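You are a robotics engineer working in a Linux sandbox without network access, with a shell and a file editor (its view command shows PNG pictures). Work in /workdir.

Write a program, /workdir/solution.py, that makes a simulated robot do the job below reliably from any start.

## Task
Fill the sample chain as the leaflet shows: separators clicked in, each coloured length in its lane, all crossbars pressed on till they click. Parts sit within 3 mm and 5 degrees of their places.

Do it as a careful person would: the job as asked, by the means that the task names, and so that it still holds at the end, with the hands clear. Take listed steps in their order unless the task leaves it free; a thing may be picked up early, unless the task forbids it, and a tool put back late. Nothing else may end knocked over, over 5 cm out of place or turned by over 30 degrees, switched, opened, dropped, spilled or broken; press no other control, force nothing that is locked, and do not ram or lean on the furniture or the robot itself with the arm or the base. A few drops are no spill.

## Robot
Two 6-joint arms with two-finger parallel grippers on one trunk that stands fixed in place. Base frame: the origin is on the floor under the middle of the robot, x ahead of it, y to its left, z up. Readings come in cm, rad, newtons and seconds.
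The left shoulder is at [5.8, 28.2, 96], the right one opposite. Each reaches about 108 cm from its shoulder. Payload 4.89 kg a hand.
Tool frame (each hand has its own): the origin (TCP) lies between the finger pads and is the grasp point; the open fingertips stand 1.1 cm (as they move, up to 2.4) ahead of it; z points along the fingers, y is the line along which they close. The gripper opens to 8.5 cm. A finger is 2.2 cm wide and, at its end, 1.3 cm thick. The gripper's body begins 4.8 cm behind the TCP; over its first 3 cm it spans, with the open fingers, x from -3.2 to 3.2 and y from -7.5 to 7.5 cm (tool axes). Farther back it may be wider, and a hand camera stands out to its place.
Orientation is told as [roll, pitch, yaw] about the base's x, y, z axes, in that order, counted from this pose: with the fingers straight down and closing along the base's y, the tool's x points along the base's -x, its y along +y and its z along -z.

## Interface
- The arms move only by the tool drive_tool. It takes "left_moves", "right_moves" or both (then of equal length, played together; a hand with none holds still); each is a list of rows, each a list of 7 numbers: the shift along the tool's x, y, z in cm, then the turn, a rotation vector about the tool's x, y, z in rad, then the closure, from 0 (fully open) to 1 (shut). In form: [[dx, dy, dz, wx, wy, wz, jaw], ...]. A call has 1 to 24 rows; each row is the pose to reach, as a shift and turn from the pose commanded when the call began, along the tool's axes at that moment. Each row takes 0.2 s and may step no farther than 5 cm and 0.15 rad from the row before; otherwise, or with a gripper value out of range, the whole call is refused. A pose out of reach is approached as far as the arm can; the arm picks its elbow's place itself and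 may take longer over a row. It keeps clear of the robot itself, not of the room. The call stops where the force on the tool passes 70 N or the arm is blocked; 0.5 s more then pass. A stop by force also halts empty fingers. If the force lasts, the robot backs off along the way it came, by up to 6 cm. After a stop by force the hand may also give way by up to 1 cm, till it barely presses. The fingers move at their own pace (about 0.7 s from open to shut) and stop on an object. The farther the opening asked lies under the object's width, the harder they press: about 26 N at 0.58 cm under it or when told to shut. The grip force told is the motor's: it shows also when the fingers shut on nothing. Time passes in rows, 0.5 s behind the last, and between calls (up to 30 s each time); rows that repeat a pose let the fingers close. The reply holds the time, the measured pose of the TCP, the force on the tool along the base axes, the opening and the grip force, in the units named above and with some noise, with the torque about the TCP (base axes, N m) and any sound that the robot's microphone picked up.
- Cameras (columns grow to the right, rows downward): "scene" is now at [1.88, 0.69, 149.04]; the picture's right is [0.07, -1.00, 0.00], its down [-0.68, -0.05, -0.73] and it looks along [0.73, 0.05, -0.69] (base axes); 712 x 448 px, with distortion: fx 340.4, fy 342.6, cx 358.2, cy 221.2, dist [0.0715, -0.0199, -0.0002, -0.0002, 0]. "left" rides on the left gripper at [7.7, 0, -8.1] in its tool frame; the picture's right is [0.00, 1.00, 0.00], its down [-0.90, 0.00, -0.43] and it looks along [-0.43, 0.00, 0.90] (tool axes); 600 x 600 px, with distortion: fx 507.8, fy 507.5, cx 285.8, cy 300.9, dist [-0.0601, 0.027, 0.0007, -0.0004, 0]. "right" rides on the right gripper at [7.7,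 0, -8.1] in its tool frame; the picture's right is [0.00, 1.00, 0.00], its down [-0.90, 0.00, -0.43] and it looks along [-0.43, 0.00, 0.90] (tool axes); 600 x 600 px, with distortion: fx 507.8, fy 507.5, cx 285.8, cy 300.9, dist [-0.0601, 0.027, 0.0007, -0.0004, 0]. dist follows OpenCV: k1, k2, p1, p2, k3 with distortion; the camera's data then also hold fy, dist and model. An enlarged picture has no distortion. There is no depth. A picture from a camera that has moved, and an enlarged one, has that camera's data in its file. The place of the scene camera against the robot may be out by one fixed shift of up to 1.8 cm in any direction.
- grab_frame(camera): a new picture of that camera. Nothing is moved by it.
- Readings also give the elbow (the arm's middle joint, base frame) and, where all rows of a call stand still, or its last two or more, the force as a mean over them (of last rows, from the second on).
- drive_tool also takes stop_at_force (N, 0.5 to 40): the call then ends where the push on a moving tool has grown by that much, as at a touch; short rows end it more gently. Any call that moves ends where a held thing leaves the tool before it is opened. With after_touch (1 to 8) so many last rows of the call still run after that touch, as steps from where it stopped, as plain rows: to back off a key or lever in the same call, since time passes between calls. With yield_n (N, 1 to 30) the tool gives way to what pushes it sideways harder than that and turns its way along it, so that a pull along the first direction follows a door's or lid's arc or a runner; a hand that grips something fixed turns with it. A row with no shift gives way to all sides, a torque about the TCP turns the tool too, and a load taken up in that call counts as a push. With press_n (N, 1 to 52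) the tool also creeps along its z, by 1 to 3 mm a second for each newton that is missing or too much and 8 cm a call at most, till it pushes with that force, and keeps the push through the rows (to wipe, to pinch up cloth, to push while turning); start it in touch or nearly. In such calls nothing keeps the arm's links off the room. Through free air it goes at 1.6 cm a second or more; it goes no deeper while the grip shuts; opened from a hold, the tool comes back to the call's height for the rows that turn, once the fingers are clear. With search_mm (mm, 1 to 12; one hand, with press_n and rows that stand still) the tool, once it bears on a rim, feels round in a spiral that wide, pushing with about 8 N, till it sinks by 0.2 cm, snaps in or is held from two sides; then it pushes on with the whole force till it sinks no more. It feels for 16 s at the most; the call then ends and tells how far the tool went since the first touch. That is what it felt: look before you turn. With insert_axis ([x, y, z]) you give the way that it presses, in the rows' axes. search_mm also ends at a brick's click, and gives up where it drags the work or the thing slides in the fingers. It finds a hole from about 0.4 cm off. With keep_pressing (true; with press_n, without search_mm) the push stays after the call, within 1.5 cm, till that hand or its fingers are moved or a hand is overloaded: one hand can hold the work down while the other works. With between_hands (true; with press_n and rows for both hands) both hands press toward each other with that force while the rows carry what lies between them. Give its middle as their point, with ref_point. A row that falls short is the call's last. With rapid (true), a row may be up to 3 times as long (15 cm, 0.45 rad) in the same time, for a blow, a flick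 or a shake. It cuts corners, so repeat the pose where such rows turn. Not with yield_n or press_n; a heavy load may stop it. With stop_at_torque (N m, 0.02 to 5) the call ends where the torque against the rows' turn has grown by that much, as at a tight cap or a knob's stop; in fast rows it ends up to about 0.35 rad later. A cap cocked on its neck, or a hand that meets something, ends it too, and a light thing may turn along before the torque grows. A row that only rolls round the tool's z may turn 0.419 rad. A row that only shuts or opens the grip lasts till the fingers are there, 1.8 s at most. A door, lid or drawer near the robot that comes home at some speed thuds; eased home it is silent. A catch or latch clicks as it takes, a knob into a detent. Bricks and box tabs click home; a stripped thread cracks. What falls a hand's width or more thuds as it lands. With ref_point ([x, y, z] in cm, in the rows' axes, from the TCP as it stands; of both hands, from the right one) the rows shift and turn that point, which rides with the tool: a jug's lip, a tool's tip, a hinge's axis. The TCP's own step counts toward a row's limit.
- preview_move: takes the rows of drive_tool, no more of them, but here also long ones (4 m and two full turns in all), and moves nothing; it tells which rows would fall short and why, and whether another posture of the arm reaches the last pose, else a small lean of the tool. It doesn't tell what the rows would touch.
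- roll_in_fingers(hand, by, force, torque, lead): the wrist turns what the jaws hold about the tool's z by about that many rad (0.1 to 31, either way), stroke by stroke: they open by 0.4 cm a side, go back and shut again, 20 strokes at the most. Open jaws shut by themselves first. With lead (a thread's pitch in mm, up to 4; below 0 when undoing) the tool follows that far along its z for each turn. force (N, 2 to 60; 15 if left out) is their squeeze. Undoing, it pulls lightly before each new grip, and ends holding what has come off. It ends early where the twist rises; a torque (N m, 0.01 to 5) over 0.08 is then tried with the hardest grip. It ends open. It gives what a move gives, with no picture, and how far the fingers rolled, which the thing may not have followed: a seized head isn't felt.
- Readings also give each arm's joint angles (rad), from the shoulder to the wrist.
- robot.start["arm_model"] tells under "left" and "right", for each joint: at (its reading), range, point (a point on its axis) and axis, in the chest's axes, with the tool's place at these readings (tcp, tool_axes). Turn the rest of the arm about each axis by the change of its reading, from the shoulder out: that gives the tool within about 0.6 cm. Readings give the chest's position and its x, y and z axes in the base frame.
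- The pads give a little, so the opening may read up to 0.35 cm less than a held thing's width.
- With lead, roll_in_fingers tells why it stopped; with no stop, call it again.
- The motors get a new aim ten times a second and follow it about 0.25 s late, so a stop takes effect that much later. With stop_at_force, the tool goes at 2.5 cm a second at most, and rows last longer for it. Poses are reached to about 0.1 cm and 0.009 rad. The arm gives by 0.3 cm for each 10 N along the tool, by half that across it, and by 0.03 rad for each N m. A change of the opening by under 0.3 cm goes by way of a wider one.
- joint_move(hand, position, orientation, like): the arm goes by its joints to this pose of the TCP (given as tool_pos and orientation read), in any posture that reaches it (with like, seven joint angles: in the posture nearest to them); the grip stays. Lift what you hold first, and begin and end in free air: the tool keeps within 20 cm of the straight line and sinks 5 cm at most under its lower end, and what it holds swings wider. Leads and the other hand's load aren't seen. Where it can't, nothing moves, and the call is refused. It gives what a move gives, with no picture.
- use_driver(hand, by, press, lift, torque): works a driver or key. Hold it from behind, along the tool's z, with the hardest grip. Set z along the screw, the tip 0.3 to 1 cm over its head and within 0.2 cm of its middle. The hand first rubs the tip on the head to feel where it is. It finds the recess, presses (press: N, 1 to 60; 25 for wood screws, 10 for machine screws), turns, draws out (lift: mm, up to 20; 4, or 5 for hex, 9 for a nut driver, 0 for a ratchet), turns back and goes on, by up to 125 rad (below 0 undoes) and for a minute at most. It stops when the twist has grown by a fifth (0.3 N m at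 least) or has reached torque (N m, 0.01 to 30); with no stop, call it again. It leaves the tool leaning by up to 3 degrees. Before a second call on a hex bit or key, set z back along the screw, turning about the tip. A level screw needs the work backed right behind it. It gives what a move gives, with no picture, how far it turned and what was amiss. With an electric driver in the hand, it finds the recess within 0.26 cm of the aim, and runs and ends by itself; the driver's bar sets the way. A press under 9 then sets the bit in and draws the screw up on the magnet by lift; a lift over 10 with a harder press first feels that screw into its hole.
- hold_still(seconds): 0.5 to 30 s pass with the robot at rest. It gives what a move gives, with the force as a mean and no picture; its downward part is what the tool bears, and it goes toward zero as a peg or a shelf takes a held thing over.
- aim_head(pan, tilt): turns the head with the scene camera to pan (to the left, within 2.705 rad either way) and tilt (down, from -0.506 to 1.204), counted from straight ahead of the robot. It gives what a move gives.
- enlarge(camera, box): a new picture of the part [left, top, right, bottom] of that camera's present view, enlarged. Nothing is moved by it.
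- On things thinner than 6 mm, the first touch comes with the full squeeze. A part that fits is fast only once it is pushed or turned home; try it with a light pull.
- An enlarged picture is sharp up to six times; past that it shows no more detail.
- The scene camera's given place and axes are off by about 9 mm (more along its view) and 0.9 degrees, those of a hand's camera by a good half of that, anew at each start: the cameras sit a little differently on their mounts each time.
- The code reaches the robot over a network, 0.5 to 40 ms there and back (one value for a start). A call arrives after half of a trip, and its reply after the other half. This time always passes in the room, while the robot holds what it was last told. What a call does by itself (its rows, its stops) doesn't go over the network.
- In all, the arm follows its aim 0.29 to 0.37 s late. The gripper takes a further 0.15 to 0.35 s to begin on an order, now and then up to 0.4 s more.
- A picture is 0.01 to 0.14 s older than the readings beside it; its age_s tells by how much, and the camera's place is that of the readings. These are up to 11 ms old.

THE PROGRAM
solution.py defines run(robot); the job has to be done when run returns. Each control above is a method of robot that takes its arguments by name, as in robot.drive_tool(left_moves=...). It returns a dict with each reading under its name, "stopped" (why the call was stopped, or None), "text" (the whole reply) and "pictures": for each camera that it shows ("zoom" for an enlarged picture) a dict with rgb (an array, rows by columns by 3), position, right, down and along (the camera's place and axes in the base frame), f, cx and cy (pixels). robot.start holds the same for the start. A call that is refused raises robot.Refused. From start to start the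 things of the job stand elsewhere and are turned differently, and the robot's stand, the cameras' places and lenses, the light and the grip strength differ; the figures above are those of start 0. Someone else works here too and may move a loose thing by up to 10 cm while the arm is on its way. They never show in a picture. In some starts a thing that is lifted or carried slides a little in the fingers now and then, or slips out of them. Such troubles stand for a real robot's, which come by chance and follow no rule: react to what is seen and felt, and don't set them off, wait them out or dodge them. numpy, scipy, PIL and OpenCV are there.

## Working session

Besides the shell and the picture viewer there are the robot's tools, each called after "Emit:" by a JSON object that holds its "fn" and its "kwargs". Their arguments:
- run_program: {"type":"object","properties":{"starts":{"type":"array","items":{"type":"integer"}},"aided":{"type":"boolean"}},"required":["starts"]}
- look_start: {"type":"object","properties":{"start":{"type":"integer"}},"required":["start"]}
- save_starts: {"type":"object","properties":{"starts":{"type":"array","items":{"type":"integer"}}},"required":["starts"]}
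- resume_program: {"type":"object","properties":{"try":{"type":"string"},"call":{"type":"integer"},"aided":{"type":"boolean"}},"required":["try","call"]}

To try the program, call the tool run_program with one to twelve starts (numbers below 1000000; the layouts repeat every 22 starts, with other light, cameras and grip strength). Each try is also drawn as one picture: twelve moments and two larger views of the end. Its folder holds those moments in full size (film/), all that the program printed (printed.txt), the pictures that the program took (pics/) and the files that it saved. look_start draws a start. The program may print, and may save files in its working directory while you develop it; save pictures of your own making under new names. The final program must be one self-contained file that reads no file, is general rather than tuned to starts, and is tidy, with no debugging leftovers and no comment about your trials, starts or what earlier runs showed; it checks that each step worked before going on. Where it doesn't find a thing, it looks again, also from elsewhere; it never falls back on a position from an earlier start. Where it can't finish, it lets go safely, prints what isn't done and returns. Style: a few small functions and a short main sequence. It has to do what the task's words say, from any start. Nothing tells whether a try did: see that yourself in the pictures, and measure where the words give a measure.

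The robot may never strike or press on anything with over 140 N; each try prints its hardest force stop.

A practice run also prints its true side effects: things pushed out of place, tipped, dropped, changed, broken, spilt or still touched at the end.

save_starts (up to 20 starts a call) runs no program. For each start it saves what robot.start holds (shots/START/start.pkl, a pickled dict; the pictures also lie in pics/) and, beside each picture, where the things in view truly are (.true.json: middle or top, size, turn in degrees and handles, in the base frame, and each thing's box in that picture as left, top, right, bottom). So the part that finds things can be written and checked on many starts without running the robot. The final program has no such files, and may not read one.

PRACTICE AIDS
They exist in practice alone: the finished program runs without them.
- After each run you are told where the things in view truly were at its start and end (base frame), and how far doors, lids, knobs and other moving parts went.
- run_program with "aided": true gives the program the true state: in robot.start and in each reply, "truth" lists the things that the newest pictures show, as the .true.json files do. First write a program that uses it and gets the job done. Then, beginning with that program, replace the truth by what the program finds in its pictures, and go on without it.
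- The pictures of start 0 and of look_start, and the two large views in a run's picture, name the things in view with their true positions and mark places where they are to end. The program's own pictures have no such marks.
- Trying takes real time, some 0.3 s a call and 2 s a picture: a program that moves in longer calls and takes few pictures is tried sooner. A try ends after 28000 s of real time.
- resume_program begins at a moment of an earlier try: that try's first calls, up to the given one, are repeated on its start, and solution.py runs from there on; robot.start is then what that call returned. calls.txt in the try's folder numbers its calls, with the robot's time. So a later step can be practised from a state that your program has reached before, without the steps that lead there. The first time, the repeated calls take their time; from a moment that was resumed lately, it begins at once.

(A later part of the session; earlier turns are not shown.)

```bash
cd /workdir && cat src/h_bench.py src/i_actions.py src/z_main.py
```

```text
# ---------------------------------------------------------------- keeping track of the bench

class Bench:
    """What lies where, and the cameras that tell it."""

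    def __init__(self, robot):
        readings, ahead = dict(robot.start), slide([78.0, 0.0, BENCH_HEIGHT])
        self.robot, self.head, self.head_told = robot, Eye(robot, "scene", ahead), None
        self.arms = [Arm(robot, name, ahead, readings) for name in ("left", "right")]
        self.loose, self.seated, self.views, self.busy = [], [], [], self.arms[0]

    def others(self, thing=None):
        return [other for other in FIXED + self.loose + self.seated if other is not thing]

    def empty_seats(self):
        return [(kind, seat) for kind, seat in SEATS if not any(thing.at is seat for thing in self.seated)]

    def accept(self, part, seat):
        self.loose.remove(part)
        self.seated.append(Thing(part.kind, seat))

    def use(self, arm):
        """Park every arm but this one."""
        for other in self.arms:
            if other is not arm:
                other.park()
        self.busy = arm or self.busy
        return arm

    def nearest(self, place):
        return min(self.arms, key=lambda arm: np.linalg.norm(arm.base - place))

    def overview(self, xs, ys):
        self.use(None)
        return self.head.picture(self.head_told, lattice(xs, ys, [0, 5]))

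    def find_chain(self):
        self.use(None)
        self.robot.aim_head(pan=0.0, tilt=0.76)
        self.head_told = self.head.picture().told
        view = self.overview([-20, 25], [-45, 45])
        self.head.balance(view)
        self.head.chain = self.head.chain @ chain_offset(view, 27.0, span(-0.5, 0.5, 0.1))[1]
        for arm in self.arms:
            arm.eye.chain = self.head.chain
            calibrate(self.use(arm))
        calibrate_head(self.overview([-9, 9], [-20, 20]), self.arms[0].eye.chain)

    def inspect(self, thing, arm=None):
        """Look at the thing from three sides and correct its pose; False if it isn't there."""
        arm, length = self.use(arm or self.nearest(thing.place)), thing.kind.size[0]
        relief, across = Relief(self.others()), spin(Z, np.arctan2(thing.at[1, 1], thing.at[0, 1]) + 0.4)[:3, 0]
        self.views = [arm.look_at(apply(thing.at, X * side * length / 4), unit(0.75 * side * across - Z),
                                  24 + length / 3, relief, length + 9) for side in (0, 1, -1)]
        support, at = measure(thing, self.views, self.others(thing))
        if support > 0.45:
            thing.at, thing.measured = at, np.linalg.norm(at[:3, 3] - thing.place) < 3.0
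        return support > 0.45

    def doubt(self, thing):
        """Note that the thing is handled, so that it and whatever it touches may shift."""
        for other in self.loose:
            other.measured &= cdist(other.points[::3], thing.points[::3]).min() > 1.0

    def forget(self, place):
        """Give up what is known of the things near this place that can move."""
        def near(thing):
            return cdist(thing.points[:, :2], [place[:2]]).min() < 4.0

        self.loose = [thing for thing in self.loose if not near(thing)]
        self.seated = [thing for thing in self.seated if not (near(thing) and thing.kind.round)]
        if self.missing(STAND):
            self.loose = [thing for thing in self.loose if thing.kind is not SEPARATOR]

    def missing(self, kind):
        return max(1, sum(kind is wanted for wanted, _ in SEATS)) - sum(thing.kind is kind for thing in self.others())

    def add(self, thing):
        if not any(other.kind is thing.kind and np.linalg.norm(other.place - thing.place) < 1.2 for other in self.others()):
            self.loose.append(thing)

    def find(self, kind, views):
        """Take a close look at the likeliest places till all things of this kind are known."""
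        places = locate(kind, views, 2.0 if kind.round else kind.rest, self.others())
        for score, at in itertools.islice(places, self.missing(kind) + 2):
            thing = Thing(kind, at)
            if score > 0.15 and self.missing(kind) > 0 and self.inspect(thing):
                self.add(thing)
                if kind is STAND:
                    self.check_sockets(thing)

    def check_sockets(self, stand):
        for at in stand.at @ pose(SOCKETS):
            if fit(Thing(SEPARATOR, at), self.views, level(at) / 20, 0.2, self.others()) > 0.45:
                self.add(Thing(SEPARATOR, at, measured=True))

    def from_above(self, places, distance):
        relief = Relief(self.others())
        return [self.use(self.nearest(place)).look_at(place, -Z, distance, relief, 60) for place in places]

    def take_stock(self, near=None):
        """Find the things that aren't known: near that place, then from the head, then from above all over."""
        looks = [lambda: [self.overview([-14, 36], ys) for ys in ((-66, -16), (-27, 27), (16, 66))],
                 lambda: self.from_above(lattice([8], span(-48, 48, 24), [0]), 44)]
        if near is not None:
            looks.insert(0, lambda: self.from_above([near * [1, 1, 0]], 40))
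        for look in map(functools.cache, looks):
            for kind in (*LANES, STAND, RACK, TRAY, BAR):
                if self.missing(kind) > 0:
                    self.find(kind, look())


# ---------------------------------------------------------------- handling parts

def pick(bench, thing, plan):
    """Take the part as planned, after a last look from right above it."""
    arm, before = bench.use(plan.arm), thing.at
    arm.opening = plan.opening
    arm.go(backed(plan.tool, 5.0))
    support = fit(thing, [arm.look()], level(before) / 8, 0.4, bench.others(thing))
    if support < 0.3 or np.linalg.norm(thing.place - before[:3, 3]) > 0.6:
        raise Failed(f"the {thing.kind.name} has been moved")
    tool = thing.at @ inverse(before) @ plan.tool
    arm.reach_to(backed(tool, 2.0))
    arm.settle(backed(tool, 2.0))
    arm.reach_to(tool, 0.25)
    arm.set_fingers(0.0)
    if not arm.holds(thing.kind):
        raise Failed(f"the fingers missed the {thing.kind.name}")
    arm.load = Thing(thing.kind, inverse(arm.pose) @ tool @ plan.held)
    arm.load.at[1, 3] = 0
    bench.loose.remove(thing)
    bench.doubt(thing)
    arm.rise()
    return arm


def release(bench, arm):
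    """Open the fingers and draw back; returns the part."""
    part, arm.load = Thing(arm.load.kind, arm.pose @ arm.load.at), None
    bench.loose.append(part)
    arm.set_fingers(round(part.kind.size[1] + 0.6, 1))
    arm.rise()
    return part


def put_down(bench, arm, goal):
    """Lower the part till it touches."""
    tool = goal @ inverse(arm.load.at)
    arm.go(tool)
    if not arm.move(lifted(tool, 0.7), pace=0.5, stop_at_force=2):
        arm.move(lifted(tool, -0.4), pace=0.1, stop_at_force=1.5)
    release(bench, arm)


def put_anywhere(bench, arm):
    """Set the held part down on a free spot, the way up that it is."""
    relief, part = Relief(bench.others()), Thing(arm.load.kind, arm.pose @ arm.load.at)
    _, goal = placing(arm, arm.load.at, part.kind, free_spots(part, relief)[:60], relief)
    if goal is None:
        raise Failed(f"there is no room to put the {part.kind.name} down")
    put_down(bench, arm, goal)


def gauge(arm, goal):
    """Measure how the part sits in the fingers, holding it beside its goal against the pale bench."""
    tool = goal @ inverse(arm.load.at)
    arm.go(slide(X, 4.5 * np.sign(tool[0, 0])) @ tool)
    part = Thing(arm.load.kind, arm.pose @ arm.load.at)
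    if fit(part, [arm.look()], IN_HAND, 0.6) > 0.4:
        arm.load.at = inverse(arm.pose) @ part.at
        arm.load.at[1, 3] = 0


def press_home(arm, goal, force):
    """Feel the part into its seat and push; True if it clicks."""
    tool = goal @ inverse(arm.load.at)
    down = (-tool[2, :3]).tolist()
    arm.go(tool)
    arm.move(lifted(tool, 1.0), pace=0.5, stop_at_force=4)
    arm.settle(lifted(tool, 1.0))
    arm.drive([arm.pose] * 4, press_n=force, search_mm=4, insert_axis=down)
    if not arm.clicked and arm.pose[2, 3] < tool[2, 3] + 0.3:
        arm.drive([arm.pose] * 12, press_n=1.4 * force, insert_axis=down)
    return arm.clicked


def click_in(bench, arm, seat):
    """Seat the held part, or else put it down for a fresh grip."""
    kind = arm.load.kind
    _, goal = placing(arm, arm.load.at, kind, seat @ EITHER_WAY, Relief(bench.others()), -0.2)
    for _ in range(0 if goal is None else 3):
        if kind is BAR:
            gauge(arm, goal)
        if press_home(arm, goal, 20 if kind is BAR else 14):
            bench.accept(release(bench, arm), seat)
            return
        arm.rise()
    put_anywhere(bench, arm)


def lay(bench, arm, goal):
    """Let a length go as low over its lane as the fingers can come."""
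    tool = goal @ inverse(arm.load.at)
    arm.go(tool)
    if not arm.move(tool, pace=0.5, stop_at_force=3):
        arm.settle(tool)
    length = release(bench, arm)
    length.at = LANES[length.kind].copy()


def hand_over(bench, giver, offer):
    """Hold an upside-down crossbar on end, for the other hand to take by its top; returns that arm."""
    taker = next(arm for arm in bench.arms if arm is not giver)
    giver.go(offer @ inverse(giver.load.at))
    giver.settle(offer @ inverse(giver.load.at))
    tool = min(offer @ pinch(BAR.size[1], [0.45], 0.9) @ EITHER_WAY, key=taker.strain)
    taker.opening = 3.6
    taker.go(tool @ slide(Z, -16))
    taker.move(tool @ slide(Z, -4))
    taker.reach_to(tool)
    taker.settle(tool)
    taker.set_fingers(0.0)
    if not taker.holds(BAR):
        raise Failed("the other hand missed the crossbar")
    giver.load, taker.load = None, Thing(BAR, inverse(taker.pose) @ offer)
    giver.set_fingers(3.6)
    giver.move(giver.pose @ slide(Z, -8))
    return bench.use(taker)


def drag(bench, thing, plan):
    """Draw a part along under the shut fingertips, pressing lightly."""
    arm = bench.use(plan.arm)
    bench.doubt(thing)
    arm.opening = 0.0
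    arm.go(plan.tool)
    arm.reach_to(lifted(plan.tool, 0.9))
    arm.settle(lifted(plan.tool, 0.9))
    if arm.move(lifted(plan.tool, -0.4), pace=0.1, stop_at_force=2):
        start, end = lifted(np.array([plan.tool, plan.goal]), arm.pose[2, 3] - plan.tool[2, 3] - 0.1)
        arm.move(start, start, end, end, pace=0.15)
        thing.at = slide(end[:3, 3] - start[:3, 3], 0.6) @ thing.at
    arm.rise()


# ---------------------------------------------------------------- choosing the next step

Step = namedtuple("Step", "cost arm do")


def in_chain(thing):
    return (abs(thing.points[:, :2]) < [6.0, 17.5]).all(1).any()


def in_lane(length):
    off = length.place - LANES[length.kind][:3, 3]
    return (abs(off) < [0.9, 8.0, 0.45]).all() and abs(length.at[1, 0]) > 0.99


def trim(bench, length, relief):
    """Accept a length that lies true in its lane, or roll it nearer."""
    off, skew = (length.place - LANES[length.kind][:3, 3]) * [1, 1, 0], length.at[0, 0] / length.at[1, 0]
    if np.linalg.norm(off) < 0.16 and abs(skew) < 0.05:
        return Step(0, None, lambda: bench.accept(length, LANES[length.kind]))
    y = 8.4 * np.sign(skew * off[0])
    point = length.place + [skew * (y - off[1]), y - off[1], length.kind.size[2] / 2]
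    shift = np.clip(-off - X * skew * y * (abs(skew) >= 0.05), -0.8, 0.8)
    plan = cheapest(plan_drag(arm, point - shift / 2, shift * [2, 1, 0], relief) for arm in bench.arms)
    return Step(plan.cost, plan.arm, lambda: drag(bench, length, plan))


def offer_to(arm):
    """Where this arm holds a crossbar on end, its top toward the other arm."""
    return pose([-2, 0, 14], np.column_stack([Z, -arm.side * X, -arm.side * Y]))


def onward(bench, thing, seat, relief):
    """The step that takes the part toward its seat."""
    kind = thing.kind
    if kind.round:
        goals = np.vstack([lifted(goal, span(0.1, 4.3, 0.3)) for goal in seat @ EITHER_WAY])
        plan = cheapest(plan_grip(arm, thing, goals, relief, span(-0.3, 0.3, 0.06)) for arm in bench.arms)
        return Step(plan.cost, plan.arm, lambda: lay(bench, pick(bench, thing, plan), plan.goal))
    if kind is BAR and thing.at[2, 2] < 0:
        plan = cheapest(plan_grip(arm, Thing(BAR, at), offer_to(arm)[None], relief, [-0.6, -0.7], [-0.45, -0.6])
                        for arm in bench.arms for at in thing.at @ EITHER_WAY)
        return Step(plan.cost + 2, plan.arm,
                    lambda: click_in(bench, hand_over(bench, pick(bench, thing, plan), plan.goal), seat))
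    if kind is SEPARATOR and thing.at[2, 2] < 0.7:
        spots = free_spots(Thing(kind, np.eye(4)), relief)[:16]
        plan = cheapest(plan_grip(arm, thing, spots, relief, [-0.4, 0, 0.4]) for arm in bench.arms)
        return Step(plan.cost + 2, plan.arm, lambda: put_down(bench, pick(bench, thing, plan), plan.goal))
    plan = cheapest(plan_grip(arm, thing, seat @ EITHER_WAY, relief, span(-0.3, 0.3, 0.1), span(-0.6, 0.6, 0.2))
                    for arm in bench.arms)
    return Step(plan.cost, plan.arm, lambda: click_in(bench, pick(bench, thing, plan), seat))


def aside(bench, thing, seat, relief):
    """The step that takes the part to a free spot, from which it can go on to its seat if it has one."""
    spots = free_spots(thing, relief)
    if seat is not None:
        spots = (spot for spot in spots[:40] if onward(bench, Thing(thing.kind, spot), seat, relief).cost < np.inf)
    spots = np.array(list(itertools.islice(spots, 8)))
    plan = cheapest(plan_grip(arm, thing, spots, relief) for arm in bench.arms)
    return Step(plan.cost + 10, plan.arm, lambda: put_down(bench, pick(bench, thing, plan), plan.goal))


def nudge(bench, thing, relief):
    """The step that tips a part off its edge, or draws it to where the fingers have more room."""
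    face, half = upper_face(thing)
    point = (thing.at @ face)[:3, 3]
    if on_edge(thing):
        point = thing.place + (thing.at[:3, 1] * np.sign(thing.at[2, 1])) * half[1]
        shifts = [-2.2 * unit(thing.at[:3, thing.kind.size.argmin()] * [1, 1, 0])]
    else:
        turn, by = lattice(np.arange(12) * np.pi / 6, [0.8, 1.6, 3.2]).T
        shifts = spin(Z, turn)[:, :3, 0] * by[:, None]
        beside = apply(thing.at @ face, lattice(span(-half[0], half[0], 0.5), span(-2, 2, 0.2) + 0.1, [-0.5]))
        beside += np.sign(dot(beside - point, thing.at[:3, 1]))[:, None] * thing.at[:3, 1] * half[1]
        room = (relief.gap((beside + shifts[:, None])[:, :, None], 0) > 0).mean(1)
        free = relief.gap(thing.points + shifts[:, None], 0) > min(0, relief.gap(thing.points, 0)) - 0.15
        order = np.argsort(-room - 0.01 * shifts @ unit(bench.nearest(point).base - point))
        shifts = shifts[order][free[order]]
    plans = (cheapest(plan_drag(arm, point, shift, relief) for arm in bench.arms) for shift in shifts[:12])
    plan = next((plan for plan in plans if plan.arm), NO_PLAN)
    return Step(plan.cost + 20, plan.arm, lambda: drag(bench, thing, plan))


def choices(bench, thing, seat):
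    """The steps that may be taken with this part, the most direct first. Without a seat it only has to make way."""
    relief = Relief(bench.others(thing))
    if seat is not None and thing.kind.round and in_lane(thing):
        yield trim(bench, thing, relief)
    if not on_edge(thing):
        if seat is not None:
            yield onward(bench, thing, seat, relief)
        yield aside(bench, thing, seat, relief)
    yield nudge(bench, thing, relief)


def advance(bench):
    """Take one step toward filling the next seat, or any lane; loose parts in the chain come first."""
    empty = bench.empty_seats()
    seats = {kind: seat for kind, seat in empty if kind.round} if empty[0][0].round else dict(empty[:1])
    parts = [thing for thing in bench.loose if thing.kind.depths]
    parts = [thing for thing in parts if in_chain(thing)] or [thing for thing in parts if thing.kind in seats]
    options = [choices(bench, thing, seats.get(thing.kind)) for thing in parts]
    for steps in itertools.zip_longest(*options, fillvalue=Step(np.inf, None, None)):
        step, thing = min(zip(steps, parts), key=lambda pair: pair[0].cost)
        if step.cost == np.inf:
            continue
        if thing.measured:
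            step.do()
        elif not bench.inspect(thing, step.arm):
            print(f"The {thing.kind.name} is not where it was.")
            bench.forget(thing.place)
            bench.take_stock(thing.place)
        return
    raise Failed(f"no {' or '.join(kind.name for kind in seats)} could be found or reached")


# ---------------------------------------------------------------- the job

def let_go(bench):
    """Leave both hands empty and above everything."""
    for arm in sorted(bench.arms, key=lambda arm: arm.load is not None):
        with contextlib.suppress(Failed):
            if arm.load:
                put_anywhere(bench, bench.use(arm))
        with contextlib.suppress(Failed):
            arm.load = None
            arm.set_fingers(round(min(float(arm.reading("grip_width")) + 0.6, FULL_OPENING), 1))
            arm.rise()


def recover(bench):
    """After a mishap: free the hands and look anew at everything near it."""
    arm, place = bench.busy, bench.busy.pose[:3, 3]
    arm.mishaps = np.vstack([arm.mishaps, place])
    let_go(bench)
    bench.forget(place)
    with contextlib.suppress(Failed):
        bench.take_stock(place)


def fill(bench):
    """Work step by step till every seat is filled or the work gets no further."""
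    idle = most = 0
    while bench.empty_seats():
        try:
            advance(bench)
            idle += 1
        except Failed as mishap:
            print(f"Trying again: {mishap}.")
            recover(bench)
            idle += 4
        if len(bench.seated) > most:
            idle, most = 0, len(bench.seated)
        if idle > 45:
            raise Failed("the work gets no further")


def run(robot):
    bench = Bench(robot)
    try:
        bench.find_chain()
        bench.take_stock()
        fill(bench)
    except Failed as trouble:
        print(f"Stopped: {trouble}.")
    let_go(bench)
    with contextlib.suppress(Failed):
        bench.use(None)
    left = [kind.name for kind, _ in bench.empty_seats()]
    print(f"Not in place: {', '.join(left)}." if left else "The chain is filled.")
```

```bash
cd /workdir && cat dev/dbg.py dev/e13.py dev/mk.py dev/rec.py dev/fake.py; ls runs runs/017_start6 shots/0 shots/0/*
```

```text
# ======================================================= dev only
import pickle, builtins, time as _time, traceback
np.set_printoptions(precision=2, suppress=True, linewidth=200)
_log=open('log.txt','w'); _T0=_time.time(); _S={'n':0,'rec':[],'robot':None,'bench':None}
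def print(*a): builtins.print(*a,file=_log,flush=True)
def ps(at):
    return '(%.2f %.2f %.2f | yaw %.0f xz %.2f yz %.2f zz %.2f)'%(*at[:3,3],np.degrees(np.arctan2(at[1,0],at[0,0])),at[2,0],at[2,1],at[2,2])
class _Robot:
    def __init__(s,r): s.r=r; s.start=r.start; s.Refused=r.Refused; s.truth=None
    def __getattr__(s,k):
        def call(**kw):
            _S['n']+=1; out=getattr(s.r,k)(**kw); s.last=out
            if out.get('truth'): s.truth=out['truth']
            return out
        return call
def _truth(thing,eye):
    T=_S['robot'].truth
    if not T: return ''
    key={'rack':'cable rest','tray':'crossbar stand','stand':'separator stand'}.get(thing.kind.name,thing.kind.name.split()[0])
    c=[t for t in T if (t['name']==key or (thing.kind.round and key in t['name']))]
    if not c: return ' T:none'
    mid=apply(thing.at,np.array([thing.kind.shape[:,0].min(0),thing.kind.shape[:,1].max(0)]).mean(0))
    P=[apply(inverse(eye.chain),t['centre'])*[1,1,0]+Z*(t['centre'][2]-74) for t in c]
    k=int(np.argmin([np.linalg.norm(p-mid) for p in P]))
    return ' T:err %s yaw %s tilt %s'%(mid-P[k],c[k]['yaw'],c[k]['tilt'])
def _vrec(v): return dict(n=v.n,name=v.eye.name,chain=v.eye.chain,mount=v.eye.mount,tint=v.tint,own=[(o.at,o.kind.shape[1,0,1]*2) for o in v.own])
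def _trec(ts): return [(t.kind.name,t.at.copy()) for t in ts]
def _wrap(owner,name,after=None,before=None):
    g=globals(); f=getattr(owner,name) if owner else g[name]
    def w(*a,**k):
        pre=before(*a,**k) if before else None
        t=_time.process_time(); r=f(*a,**k)
        if after: after(r,pre,_time.process_time()-t,*a,**k)
        return r
    setattr(owner,name,w) if owner else g.__setitem__(name,w)
def _pic(v,pre,dt,eye,*a,**k): v.n=_S['n']; v.tint=eye.tint.copy()
_wrap(Eye,'picture',_pic)
def _drv(r,pre,dt,arm,poses,**o):
    st=arm.readings
    if r or st['heard'] or 'press_n' in o or _S.get('trace'):
        print('   #%d t%.0f %s'%(_S['n'],st['time'],arm.name[0]),{k:v for k,v in o.items() if k!='insert_axis'},'at',arm.pose[:3,3],'load',(arm.pose@arm.load.at)[:3,3] if arm.load else None,'F',arm.reading('wrist_force'),'w',arm.reading('grip_width'),st['heard'],(r or '')[:110])
_wrap(Arm,'drive',_drv)
def _meas(r,pre,dt,thing,views,others):
    print(' #%d measure %s %s sup %.2f %s moved %.2f %.1fs'%(_S['n'],views[0].eye.name[0],thing.kind.name,r[0],ps(r[1]),np.linalg.norm(r[1][:3,3]-thing.place),dt)+_truth(Thing(thing.kind,r[1]),views[0].eye))
    _S['rec'].append(dict(what='measure',n=_S['n'],thing=_trec([thing])[0],views=[_vrec(v) for v in views],others=_trec(others),result=r,truth=_S['robot'].truth))
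_wrap(None,'measure',_meas)
import sys as _sys
def _fit(r,pre,dt,thing,views,freedom,reach=1.0,others=()):
    who=_sys._getframe(2).f_code.co_name
    if who in('pick','gauge','check_sockets'):
        print('  #%d %s fit %s sup %.2f step %s'%(_S['n'],who,thing.kind.name,r,step_of(inverse(pre)@thing.at))+_truth(thing,views[0].eye))
        _S['rec'].append(dict(what=who,n=_S['n'],thing=(thing.kind.name,pre),views=[_vrec(v) for v in views],others=_trec(others),result=(r,thing.at.copy()),truth=_S['robot'].truth))
_wrap(None,'fit',_fit,lambda thing,*a,**k:thing.at.copy())
def _pick(bench,thing,plan):
    print(' #%d PICK %s %s cost %.2f open %.1f toolz %s held %s -> %s'%(_S['n'],plan.arm.name,thing.kind.name,plan.cost,plan.opening,plan.tool[:3,2],plan.held[:3,3],ps(plan.goal)))
_wrap(None,'pick',None,_pick)
_wrap(None,'drag',None,lambda bench,thing,plan:print(' #%d DRAG %s at %s by %s'%(_S['n'],plan.arm.name,plan.tool[:3,3],plan.goal[:3,3]-plan.tool[:3,3])))
for _n in('hand_over','put_down','put_anywhere','let_go'): _wrap(None,_n,None,lambda *a,_n=_n:print(' #%d %s'%(_S['n'],_n)))
def _state(bench):
    return dict(n=_S['n'],cal={e.name:(e.chain,e.mount,e.tint) for e in [bench.head]+[a.eye for a in bench.arms]},told=bench.head_told,loose=_trec(bench.loose),seated=_trec(bench.seated),opening=[a.opening for a in bench.arms])
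def _adv(bench):
    kind,seat=bench.empty_seats()[0]
    print('#%d t%.0f real %.0f cpu %.0f ADVANCE %s %s seated %d'%(_S['n'],bench.arms[0].readings['time'],_time.time()-_T0,_time.process_time(),kind.name,seat[:3,3],len(bench.seated)))
    _S['fails']=sum(l.startswith('Trying') for l in open('log.txt'))
    if _S['fails']>_S.get('maxfail',6): raise RuntimeError('too many failures (dev)')
    _S['rec'].append(dict(what='state',**_state(bench))); _save()
_wrap(None,'advance',None,_adv)
_wrap(None,'calibrate',lambda r,p,dt,arm:print('#%d calibrated'%_S['n'],arm.name,ps(arm.eye.chain),step_of(arm.eye.mount),arm.eye.tint,'%.1fs'%dt))
def _find(bench,kind,views):
    print('#%d find %s x%d'%(_S['n'],kind.name,bench.missing(kind)))
    _S['rec'].append(dict(what='find',n=_S['n'],kind=kind.name,views=[_vrec(v) for v in views],others=_trec(bench.others())))
_wrap(Bench,'find',None,_find)
def _locate(kind,views,*a,_f=locate,**k):
    loud=_sys._getframe(1).f_code.co_name=='find'
    def gen():
        for s,at in _f(kind,views,*a,**k):
            if loud: print('  candidate %.2f %s'%(s,ps(at)))
            yield s,at
    return gen()
locate=_locate
_wrap(Bench,'__init__',lambda r,p,dt,b,robot:_S.update(bench=b))
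def _save(): pickle.dump(_S['rec'],open('rec.pkl','wb'))
KINDS={k.name:k for k in(*LANES,STAND,TRAY,RACK,BAR,SEPARATOR,CHAIN,PLATE,BACKDROP)}
_run=run
def run(robot):
    r=_S['robot']=_Robot(robot)
    try: globals().get('experiment',_run)(r)
    except Exception: print(traceback.format_exc()); builtins.print(traceback.format_exc()[-600:])
    finally:
        _save(); b=_S['bench']; import resource; print('END #%d real %.0f cpu %.0f rss %.0f'%(_S['n'],_time.time()-_T0,_time.process_time(),resource.getrusage(0).ru_maxrss/1e3))
        if b: pickle.dump(_state(b),open('end.pkl','wb'))
        builtins.print('seated',len(b.seated) if b else None,'calls',_S['n'],'retries',[l.strip()[14:] for l in open('log.txt') if l.startswith('Trying') and 'forced' not in l][:6])

# ---- experiment: hand probes, forced separator drops, then the whole job
RNG=np.random.default_rng()
def probes(bench):
    if any(in_chain(t) for t in bench.loose if t.kind.depths): return
    arm=bench.use(bench.arms[RNG.integers(2)]); floor=Relief([Thing(Kind('f','dark',CHAIN.shape[2:]),np.eye(4)),FIXED[1]]); full=Relief(bench.others())
    for k in range(9):
        w=float(RNG.choice([2.0,3.4])); arm.opening=w
        if k<6:
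            base=min(spin(Z,[np.pi/2,-np.pi/2])@FINGERS_DOWN,key=lambda t:arm.strain(slide([0,8.4,5])@t)); tilt=-float(RNG.choice([0,0.12,0.25])); x=-5+w/2+1.3+RNG.uniform(0.3,3.0)
        else:
            base=spin(Z,float(RNG.choice([0,np.pi])))@FINGERS_DOWN; tilt=-RNG.uniform(0.2,0.6); x=-5+1.1+RNG.uniform(1.2,3.5)
        tool=slide([x,8.4,5])@spin(Y,tilt)@base@slide(Z,-fingertip(w))
        if not np.isfinite(arm.strain(tool)): continue
        pts=hand(w).points; low=lifted(tool,0.1-floor.gap(apply(tool,pts),0.1)); top=lifted(tool,1.3-full.gap(apply(tool,pts),0.1))
        arm.go(top); arm.move(top,pace=1.0,stop_at_force=4); s=arm.move(low,pace=0.15,stop_at_force=2); P=arm.pose
        e=apply(inverse(P),np.array([[-5,8.4,5.0]]))[0]
        print('PROBE %s w %.1f tilt %.2f stop %d modelgap %.2f floorgap %.2f edge x %.2f y-w/2 %.2f tip-z %.2f'%('ab'[k>=6],w,tilt,bool(s),full.gap(apply(P,pts),0),floor.gap(apply(P,pts),0),e[0],abs(e[1])-w/2,fingertip(w)-e[2]))
        arm.rise()
_click=click_in; DROPPED=set()
def click_in(bench,arm,seat):
    if arm.load.kind is SEPARATOR and id(seat) not in DROPPED and len(DROPPED)<5:
        DROPPED.add(id(seat))
        _,goal=placing(arm,arm.load.at,SEPARATOR,seat@EITHER_WAY,Relief(bench.others()),-0.2)
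        u=float(np.clip(RNG.uniform(-0.15,1.0),0,1))
        if u>0: arm.go(arm.between(arm.pose,arm.raised(goal@inverse(arm.load.at)),u))
        print(' #%d forced drop u %.2f at'%(_S['n'],u),(arm.pose@arm.load.at)[:3,3]); arm.load=None; arm.set_fingers(3.4); _S['maxfail']=_S.get('maxfail',6)+1
        raise Failed('forced drop')
    return _click(bench,arm,seat)
def seeded(bench,near):
    arm=bench.nearest(near); top=bench.from_above([near*[1,1,0]],30); eye=top[0].eye
    known=[t for t in bench.others() if t.kind is SEPARATOR]
    def lost():
        T=[(apply(inverse(eye.chain),t['centre'])*[1,1,0]+Z*(t['centre'][2]-74),t) for t in _S['robot'].truth if t['name']=='separator']
        return [(c,t) for c,t in T if all(np.linalg.norm(apply(k.at,-1.6*Z)-c)>0.7 for k in known)]
    _S['rec'].append(dict(what='search',n=_S['n'],near=near,views=[_vrec(v) for v in top],others=_trec(bench.others()),truth=_S['robot'].truth))
    L=lost()
    if not L: bench.overview([-14,36],(-40,40)); L=lost()
    for c,t in L[:bench.missing(SEPARATOR)]:
        print(' #%d LOST at'%_S['n'],c,t['yaw'],t['tilt'],'from',near)
        G=[slide(c)@spin(Z,np.radians(t['yaw']+90+f))@spin(Y,np.radians(t['tilt']))@slide(Z,1.6) for f in (0,180,90,270)]
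        th=Thing(SEPARATOR,G[0]); bench.inspect(th)
        R=[measure_separator(g,bench.views,bench.others()) for g in G]; print('   seeds',['%.2f'%r[0] for r in R])
        s,at=max(R,key=lambda r:r[0]); th.at=at; th.measured=True; print('   best %.2f'%s,ps(at),_truth(th,bench.views[0].eye))
        _S['rec'].append(dict(what='lost',n=_S['n'],thing=('separator',at),support=s,views=[_vrec(v) for v in bench.views],others=_trec(bench.others()),truth=_S['robot'].truth))
        bench.loose.append(th)
_stock=Bench.take_stock
def _st(bench,near=None):
    _stock(bench,near)
    if near is not None and bench.missing(SEPARATOR)>0: seeded(bench,near)
    if near is None: probes(bench)
Bench.take_stock=_st
import os,resource; print('host',os.uname().nodename,os.cpu_count(),os.getcwd())
import sys,glob,re
# mk.py clean | mk.py [exp.py [run ncall]]
src=''.join(open(f).read() for f in sorted(glob.glob('/workdir/src/*.py')))
if sys.argv[1:2]!=['clean']:
    src+=open('/workdir/dev/dbg.py').read()
    if len(sys.argv)>2:
        import pickle,json,numpy as np
        run,n=sys.argv[2],int(sys.argv[3])
        st=[r for r in pickle.load(open(f'/workdir/runs/{run}/rec.pkl','rb')) if r['what']=='state' and r['n']==n][-1]
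        lens={c:json.load(open(f'/workdir/runs/{run}/pics/000_{c}.json')) for c in('left','right','scene')}
        import base64
        src+=f'''
import base64
ST=pickle.loads(base64.b64decode({base64.b64encode(pickle.dumps(st))!r}))
LENS={lens!r}
def resumed(robot):
    robot.start=dict(robot.start); robot.start.update(robot.hold_still(seconds=0.5))
    robot.start['pictures']={{c:dict(l,rgb=np.zeros((448,712,3) if c=='scene' else (600,600,3),np.uint8)) for c,l in LENS.items()}}
    b=Bench(robot); _S['n']+=ST['n']
    for e in [b.head]+[a.eye for a in b.arms]: e.chain,e.mount,e.tint=ST['cal'][e.name]
    for a,o in zip(b.arms,ST['opening']): a.opening=o
    b.head_told=ST['told']; b.loose,b.seated=([Thing(KINDS[n],at) for n,at in ST[k]] for k in('loose','seated'))
    for t in b.seated: t.at=min((s for k,s in SEATS if k is t.kind),key=lambda s:abs(s-t.at).sum())
    return b
'''
    if len(sys.argv)>1: src+=open(sys.argv[1]).read()
open('/workdir/solution.py','w').write(src); compile(src,'solution.py','exec'); print(len(src.splitlines()),'lines')
# offline access to the records of a dev run
import pickle,glob,json,time,sys,os
exec(compile(''.join(open(f).read() for f in sorted(glob.glob('/workdir/src/*.py')) if 'z_main' not in f),'src','exec'))
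np.set_printoptions(precision=2, suppress=True, linewidth=190)
KINDS={k.name:k for k in globals().values() if isinstance(k,Kind)}|{k.name:k for k in LANES}
class E_(Eye):
    def __init__(s,n,c,m,t): s.name,s.chain,s.mount,s.tint=n,c,m,t
def ps(at): return '(%.2f %.2f %.2f | yaw %.0f xz %.2f yz %.2f zz %.2f)'%(*at[:3,3],np.degrees(np.arctan2(at[1,0],at[0,0])),at[2,0],at[2,1],at[2,2])
class Run:
    def __init__(s,name):
        s.name=name; s.dir=f'/workdir/runs/{name}'; s.rec=pickle.load(open(s.dir+'/rec.pkl','rb'))
        calls=[int(l.split()[0]) for l in open(s.dir+'/calls.txt') if 'enlarge' in l]
        files=sorted(glob.glob(s.dir+'/pics/*_zoom.png'),key=lambda f:int(os.path.basename(f).split('_')[0]))
        s.file=dict(zip(calls,files)); s.ok=len(calls)==len(files)
    def of(s,what,name=None): return [r for r in s.rec if r['what']==what and (name is None or name in (r['thing'][0] if 'thing' in r else r.get('kind','')))]
    def view(s,v):
        f=s.file[v['n']]; d=json.load(open(f[:-3]+'json')); d['rgb']=cv2.imread(f)[:,:,::-1].copy()
        w=View(d,E_(v['name'],v['chain'],v['mount'],v['tint']),[Thing(hand(round(o-1.3,1)),at) for at,o in v['own']]); w.rgb=d['rgb']; w.n=v['n']; return w
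    def views(s,r): return [s.view(v) for v in r['views']]
def things(l): return [Thing(KINDS[n],at) for n,at in l]
def runs(n): return [Run(os.path.basename(d)) for d in sorted(glob.glob('/workdir/runs/%03d_start*'%n),key=lambda d:int(d.split('start')[1])) if os.path.exists(d+'/rec.pkl')]
def tplace(t,eye): return apply(inverse(eye.chain),t['centre'])*[1,1,0]+Z*(t['centre'][2]-74)
def middle(thing): return apply(thing.at,np.array([thing.kind.shape[:,0].min(0),thing.kind.shape[:,1].max(0)]).mean(0))
def terr(thing,truth,eye):
    key={'rack':'cable rest','tray':'crossbar stand','stand':'separator stand'}.get(thing.kind.name,thing.kind.name.split()[0])
    c=[t for t in truth or [] if (t['name']==key or (thing.kind.round and key in t['name']))]
    if not c: return np.full(3,99.),None
    t=min(c,key=lambda t:np.linalg.norm(tplace(t,eye)-middle(thing))); return middle(thing)-tplace(t,eye),t
def sheet(ims,cols,size=None,out='/workdir/tmp/v.png'):
    ims=[np.uint8(np.clip(i*255,0,255)) if i.dtype!=np.uint8 else i for i in ims]
    if size: ims=[cv2.resize(i,None,fx=size/i.shape[1],fy=size/i.shape[1],interpolation=cv2.INTER_AREA if size<i.shape[1] else cv2.INTER_CUBIC) for i in ims]
    h=max(i.shape[0] for i in ims); w=max(i.shape[1] for i in ims); W=np.zeros((h*((len(ims)+cols-1)//cols),w*cols,3),np.uint8)
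    for k,i in enumerate(ims): W[k//cols*h:k//cols*h+i.shape[0],k%cols*w:k%cols*w+i.shape[1]]=i if i.ndim==3 else i[...,None]
    cv2.imwrite(out,W[:,:,::-1])
def lab(im,t,s=.5):
    im=im.copy(); cv2.putText(im,t,(3,int(26*s)),0,s,(255,0,0),1 if s<.6 else 2); return im
def draw(v,ts,im=None,col=(255,0,255)):
    im=v.rgb.copy() if im is None else im
    for t in ts:
        p,_,_=outline(t.kind,apply(inverse(t.at),v.pose[:3,3]))
        for u in v.project(apply(t.at,p)):
            if abs(u).max()<5000: cv2.circle(im,tuple(int(round(c*8)) for c in u),6,col,-1,cv2.LINE_AA,3)
    return im
def crop(v,p,cm,size=200,im=None):
    im=v.rgb if im is None else im; u=v.project(np.array([p]))[0]; h=cm*float(v.scale(p))/2; k=size/(2*h)
    return cv2.warpAffine(im,np.array([[k,0,-(u[0]-h)*k],[0,k,-(u[1]-h)*k]]),(size,size),flags=cv2.INTER_CUBIC)
import pickle,glob,sys,types,time
exec(compile(''.join(open(f).read() for f in sorted(glob.glob('/workdir/src/*.py'))),'src','exec'))
np.set_printoptions(precision=2, suppress=True, linewidth=190)
def ps(at):
    return '(%.1f %.1f %.1f | yaw %.0f xz %.2f yz %.2f zz %.2f)'%(*at[:3,3],np.degrees(np.arctan2(at[1,0],at[0,0])),at[2,0],at[2,1],at[2,2])
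KINDS={k.name:k for k in(*LANES,STAND,TRAY,RACK,BAR,SEPARATOR,CHAIN,PLATE,BACKDROP)}
def fake(chain):
    st=pickle.load(open('/workdir/shots/0/start.pkl','rb'))
    b=Bench(types.SimpleNamespace(start=st))
    for a in b.arms: a.eye.chain=chain
    return b
def from_truth(run):
    log,cal=pickle.load(open(f'/workdir/runs/{run}/views.pkl','rb'))
    b=fake(cal['left'][0]); T=next(d for tag,d,cam in log if tag=='truth')
    for t in T:
        c=apply(inverse(cal['left'][0]),t['centre']); c[2]=t['centre'][2]-74; y=np.radians(t['yaw']); n=t['name']
        k={'crossbar':BAR,'separator':SEPARATOR,'separator stand':STAND,'crossbar stand':TRAY,'cable rest':RACK}.get(n) or next((k for k in LANES if k.colour in n and 'sample' in n),None)
        if k is None: continue
        at=slide(c)@spin(Z,y+(0 if k.round or k is RACK else np.pi/2))
        if k is BAR and t['tilt']>40: at=at@spin(X,np.radians(t['tilt']))
        mid=np.array([k.shape[:,0].min(0),k.shape[:,1].max(0)]).mean(0)
        b.loose.append(Thing(k,at@slide(-mid)))
    return b
shots/0/start.pkl

runs:
002_start1
003_start0
004_start2
005_start16
006_start16
006_start2
006_start6
007_start16
008_start16
009_start16
010_start16
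011_start0
011_start12
011_start13
011_start14
011_start15
011_start18
011_start19
011_start2
011_start3
011_start4
011_start7
011_start8
012_start16
013_start16
014_start16
015_start16
016_start0
016_start1
016_start2
017_start10
017_start13
017_start14
017_start16
017_start18
017_start19
017_start3
017_start4
017_start5
017_start6
017_start8
017_start9

runs/017_start6:
calls.txt
end.pkl
film.png
log.txt
printed.txt
rec.pkl
solution.py

shots/0:
pics
start.pkl

shots/0/pics:
000_left.json
000_left.png
000_left.true.json
000_right.json
000_right.png
000_right.true.json
000_scene.json
000_scene.png
000_scene.true.json
```

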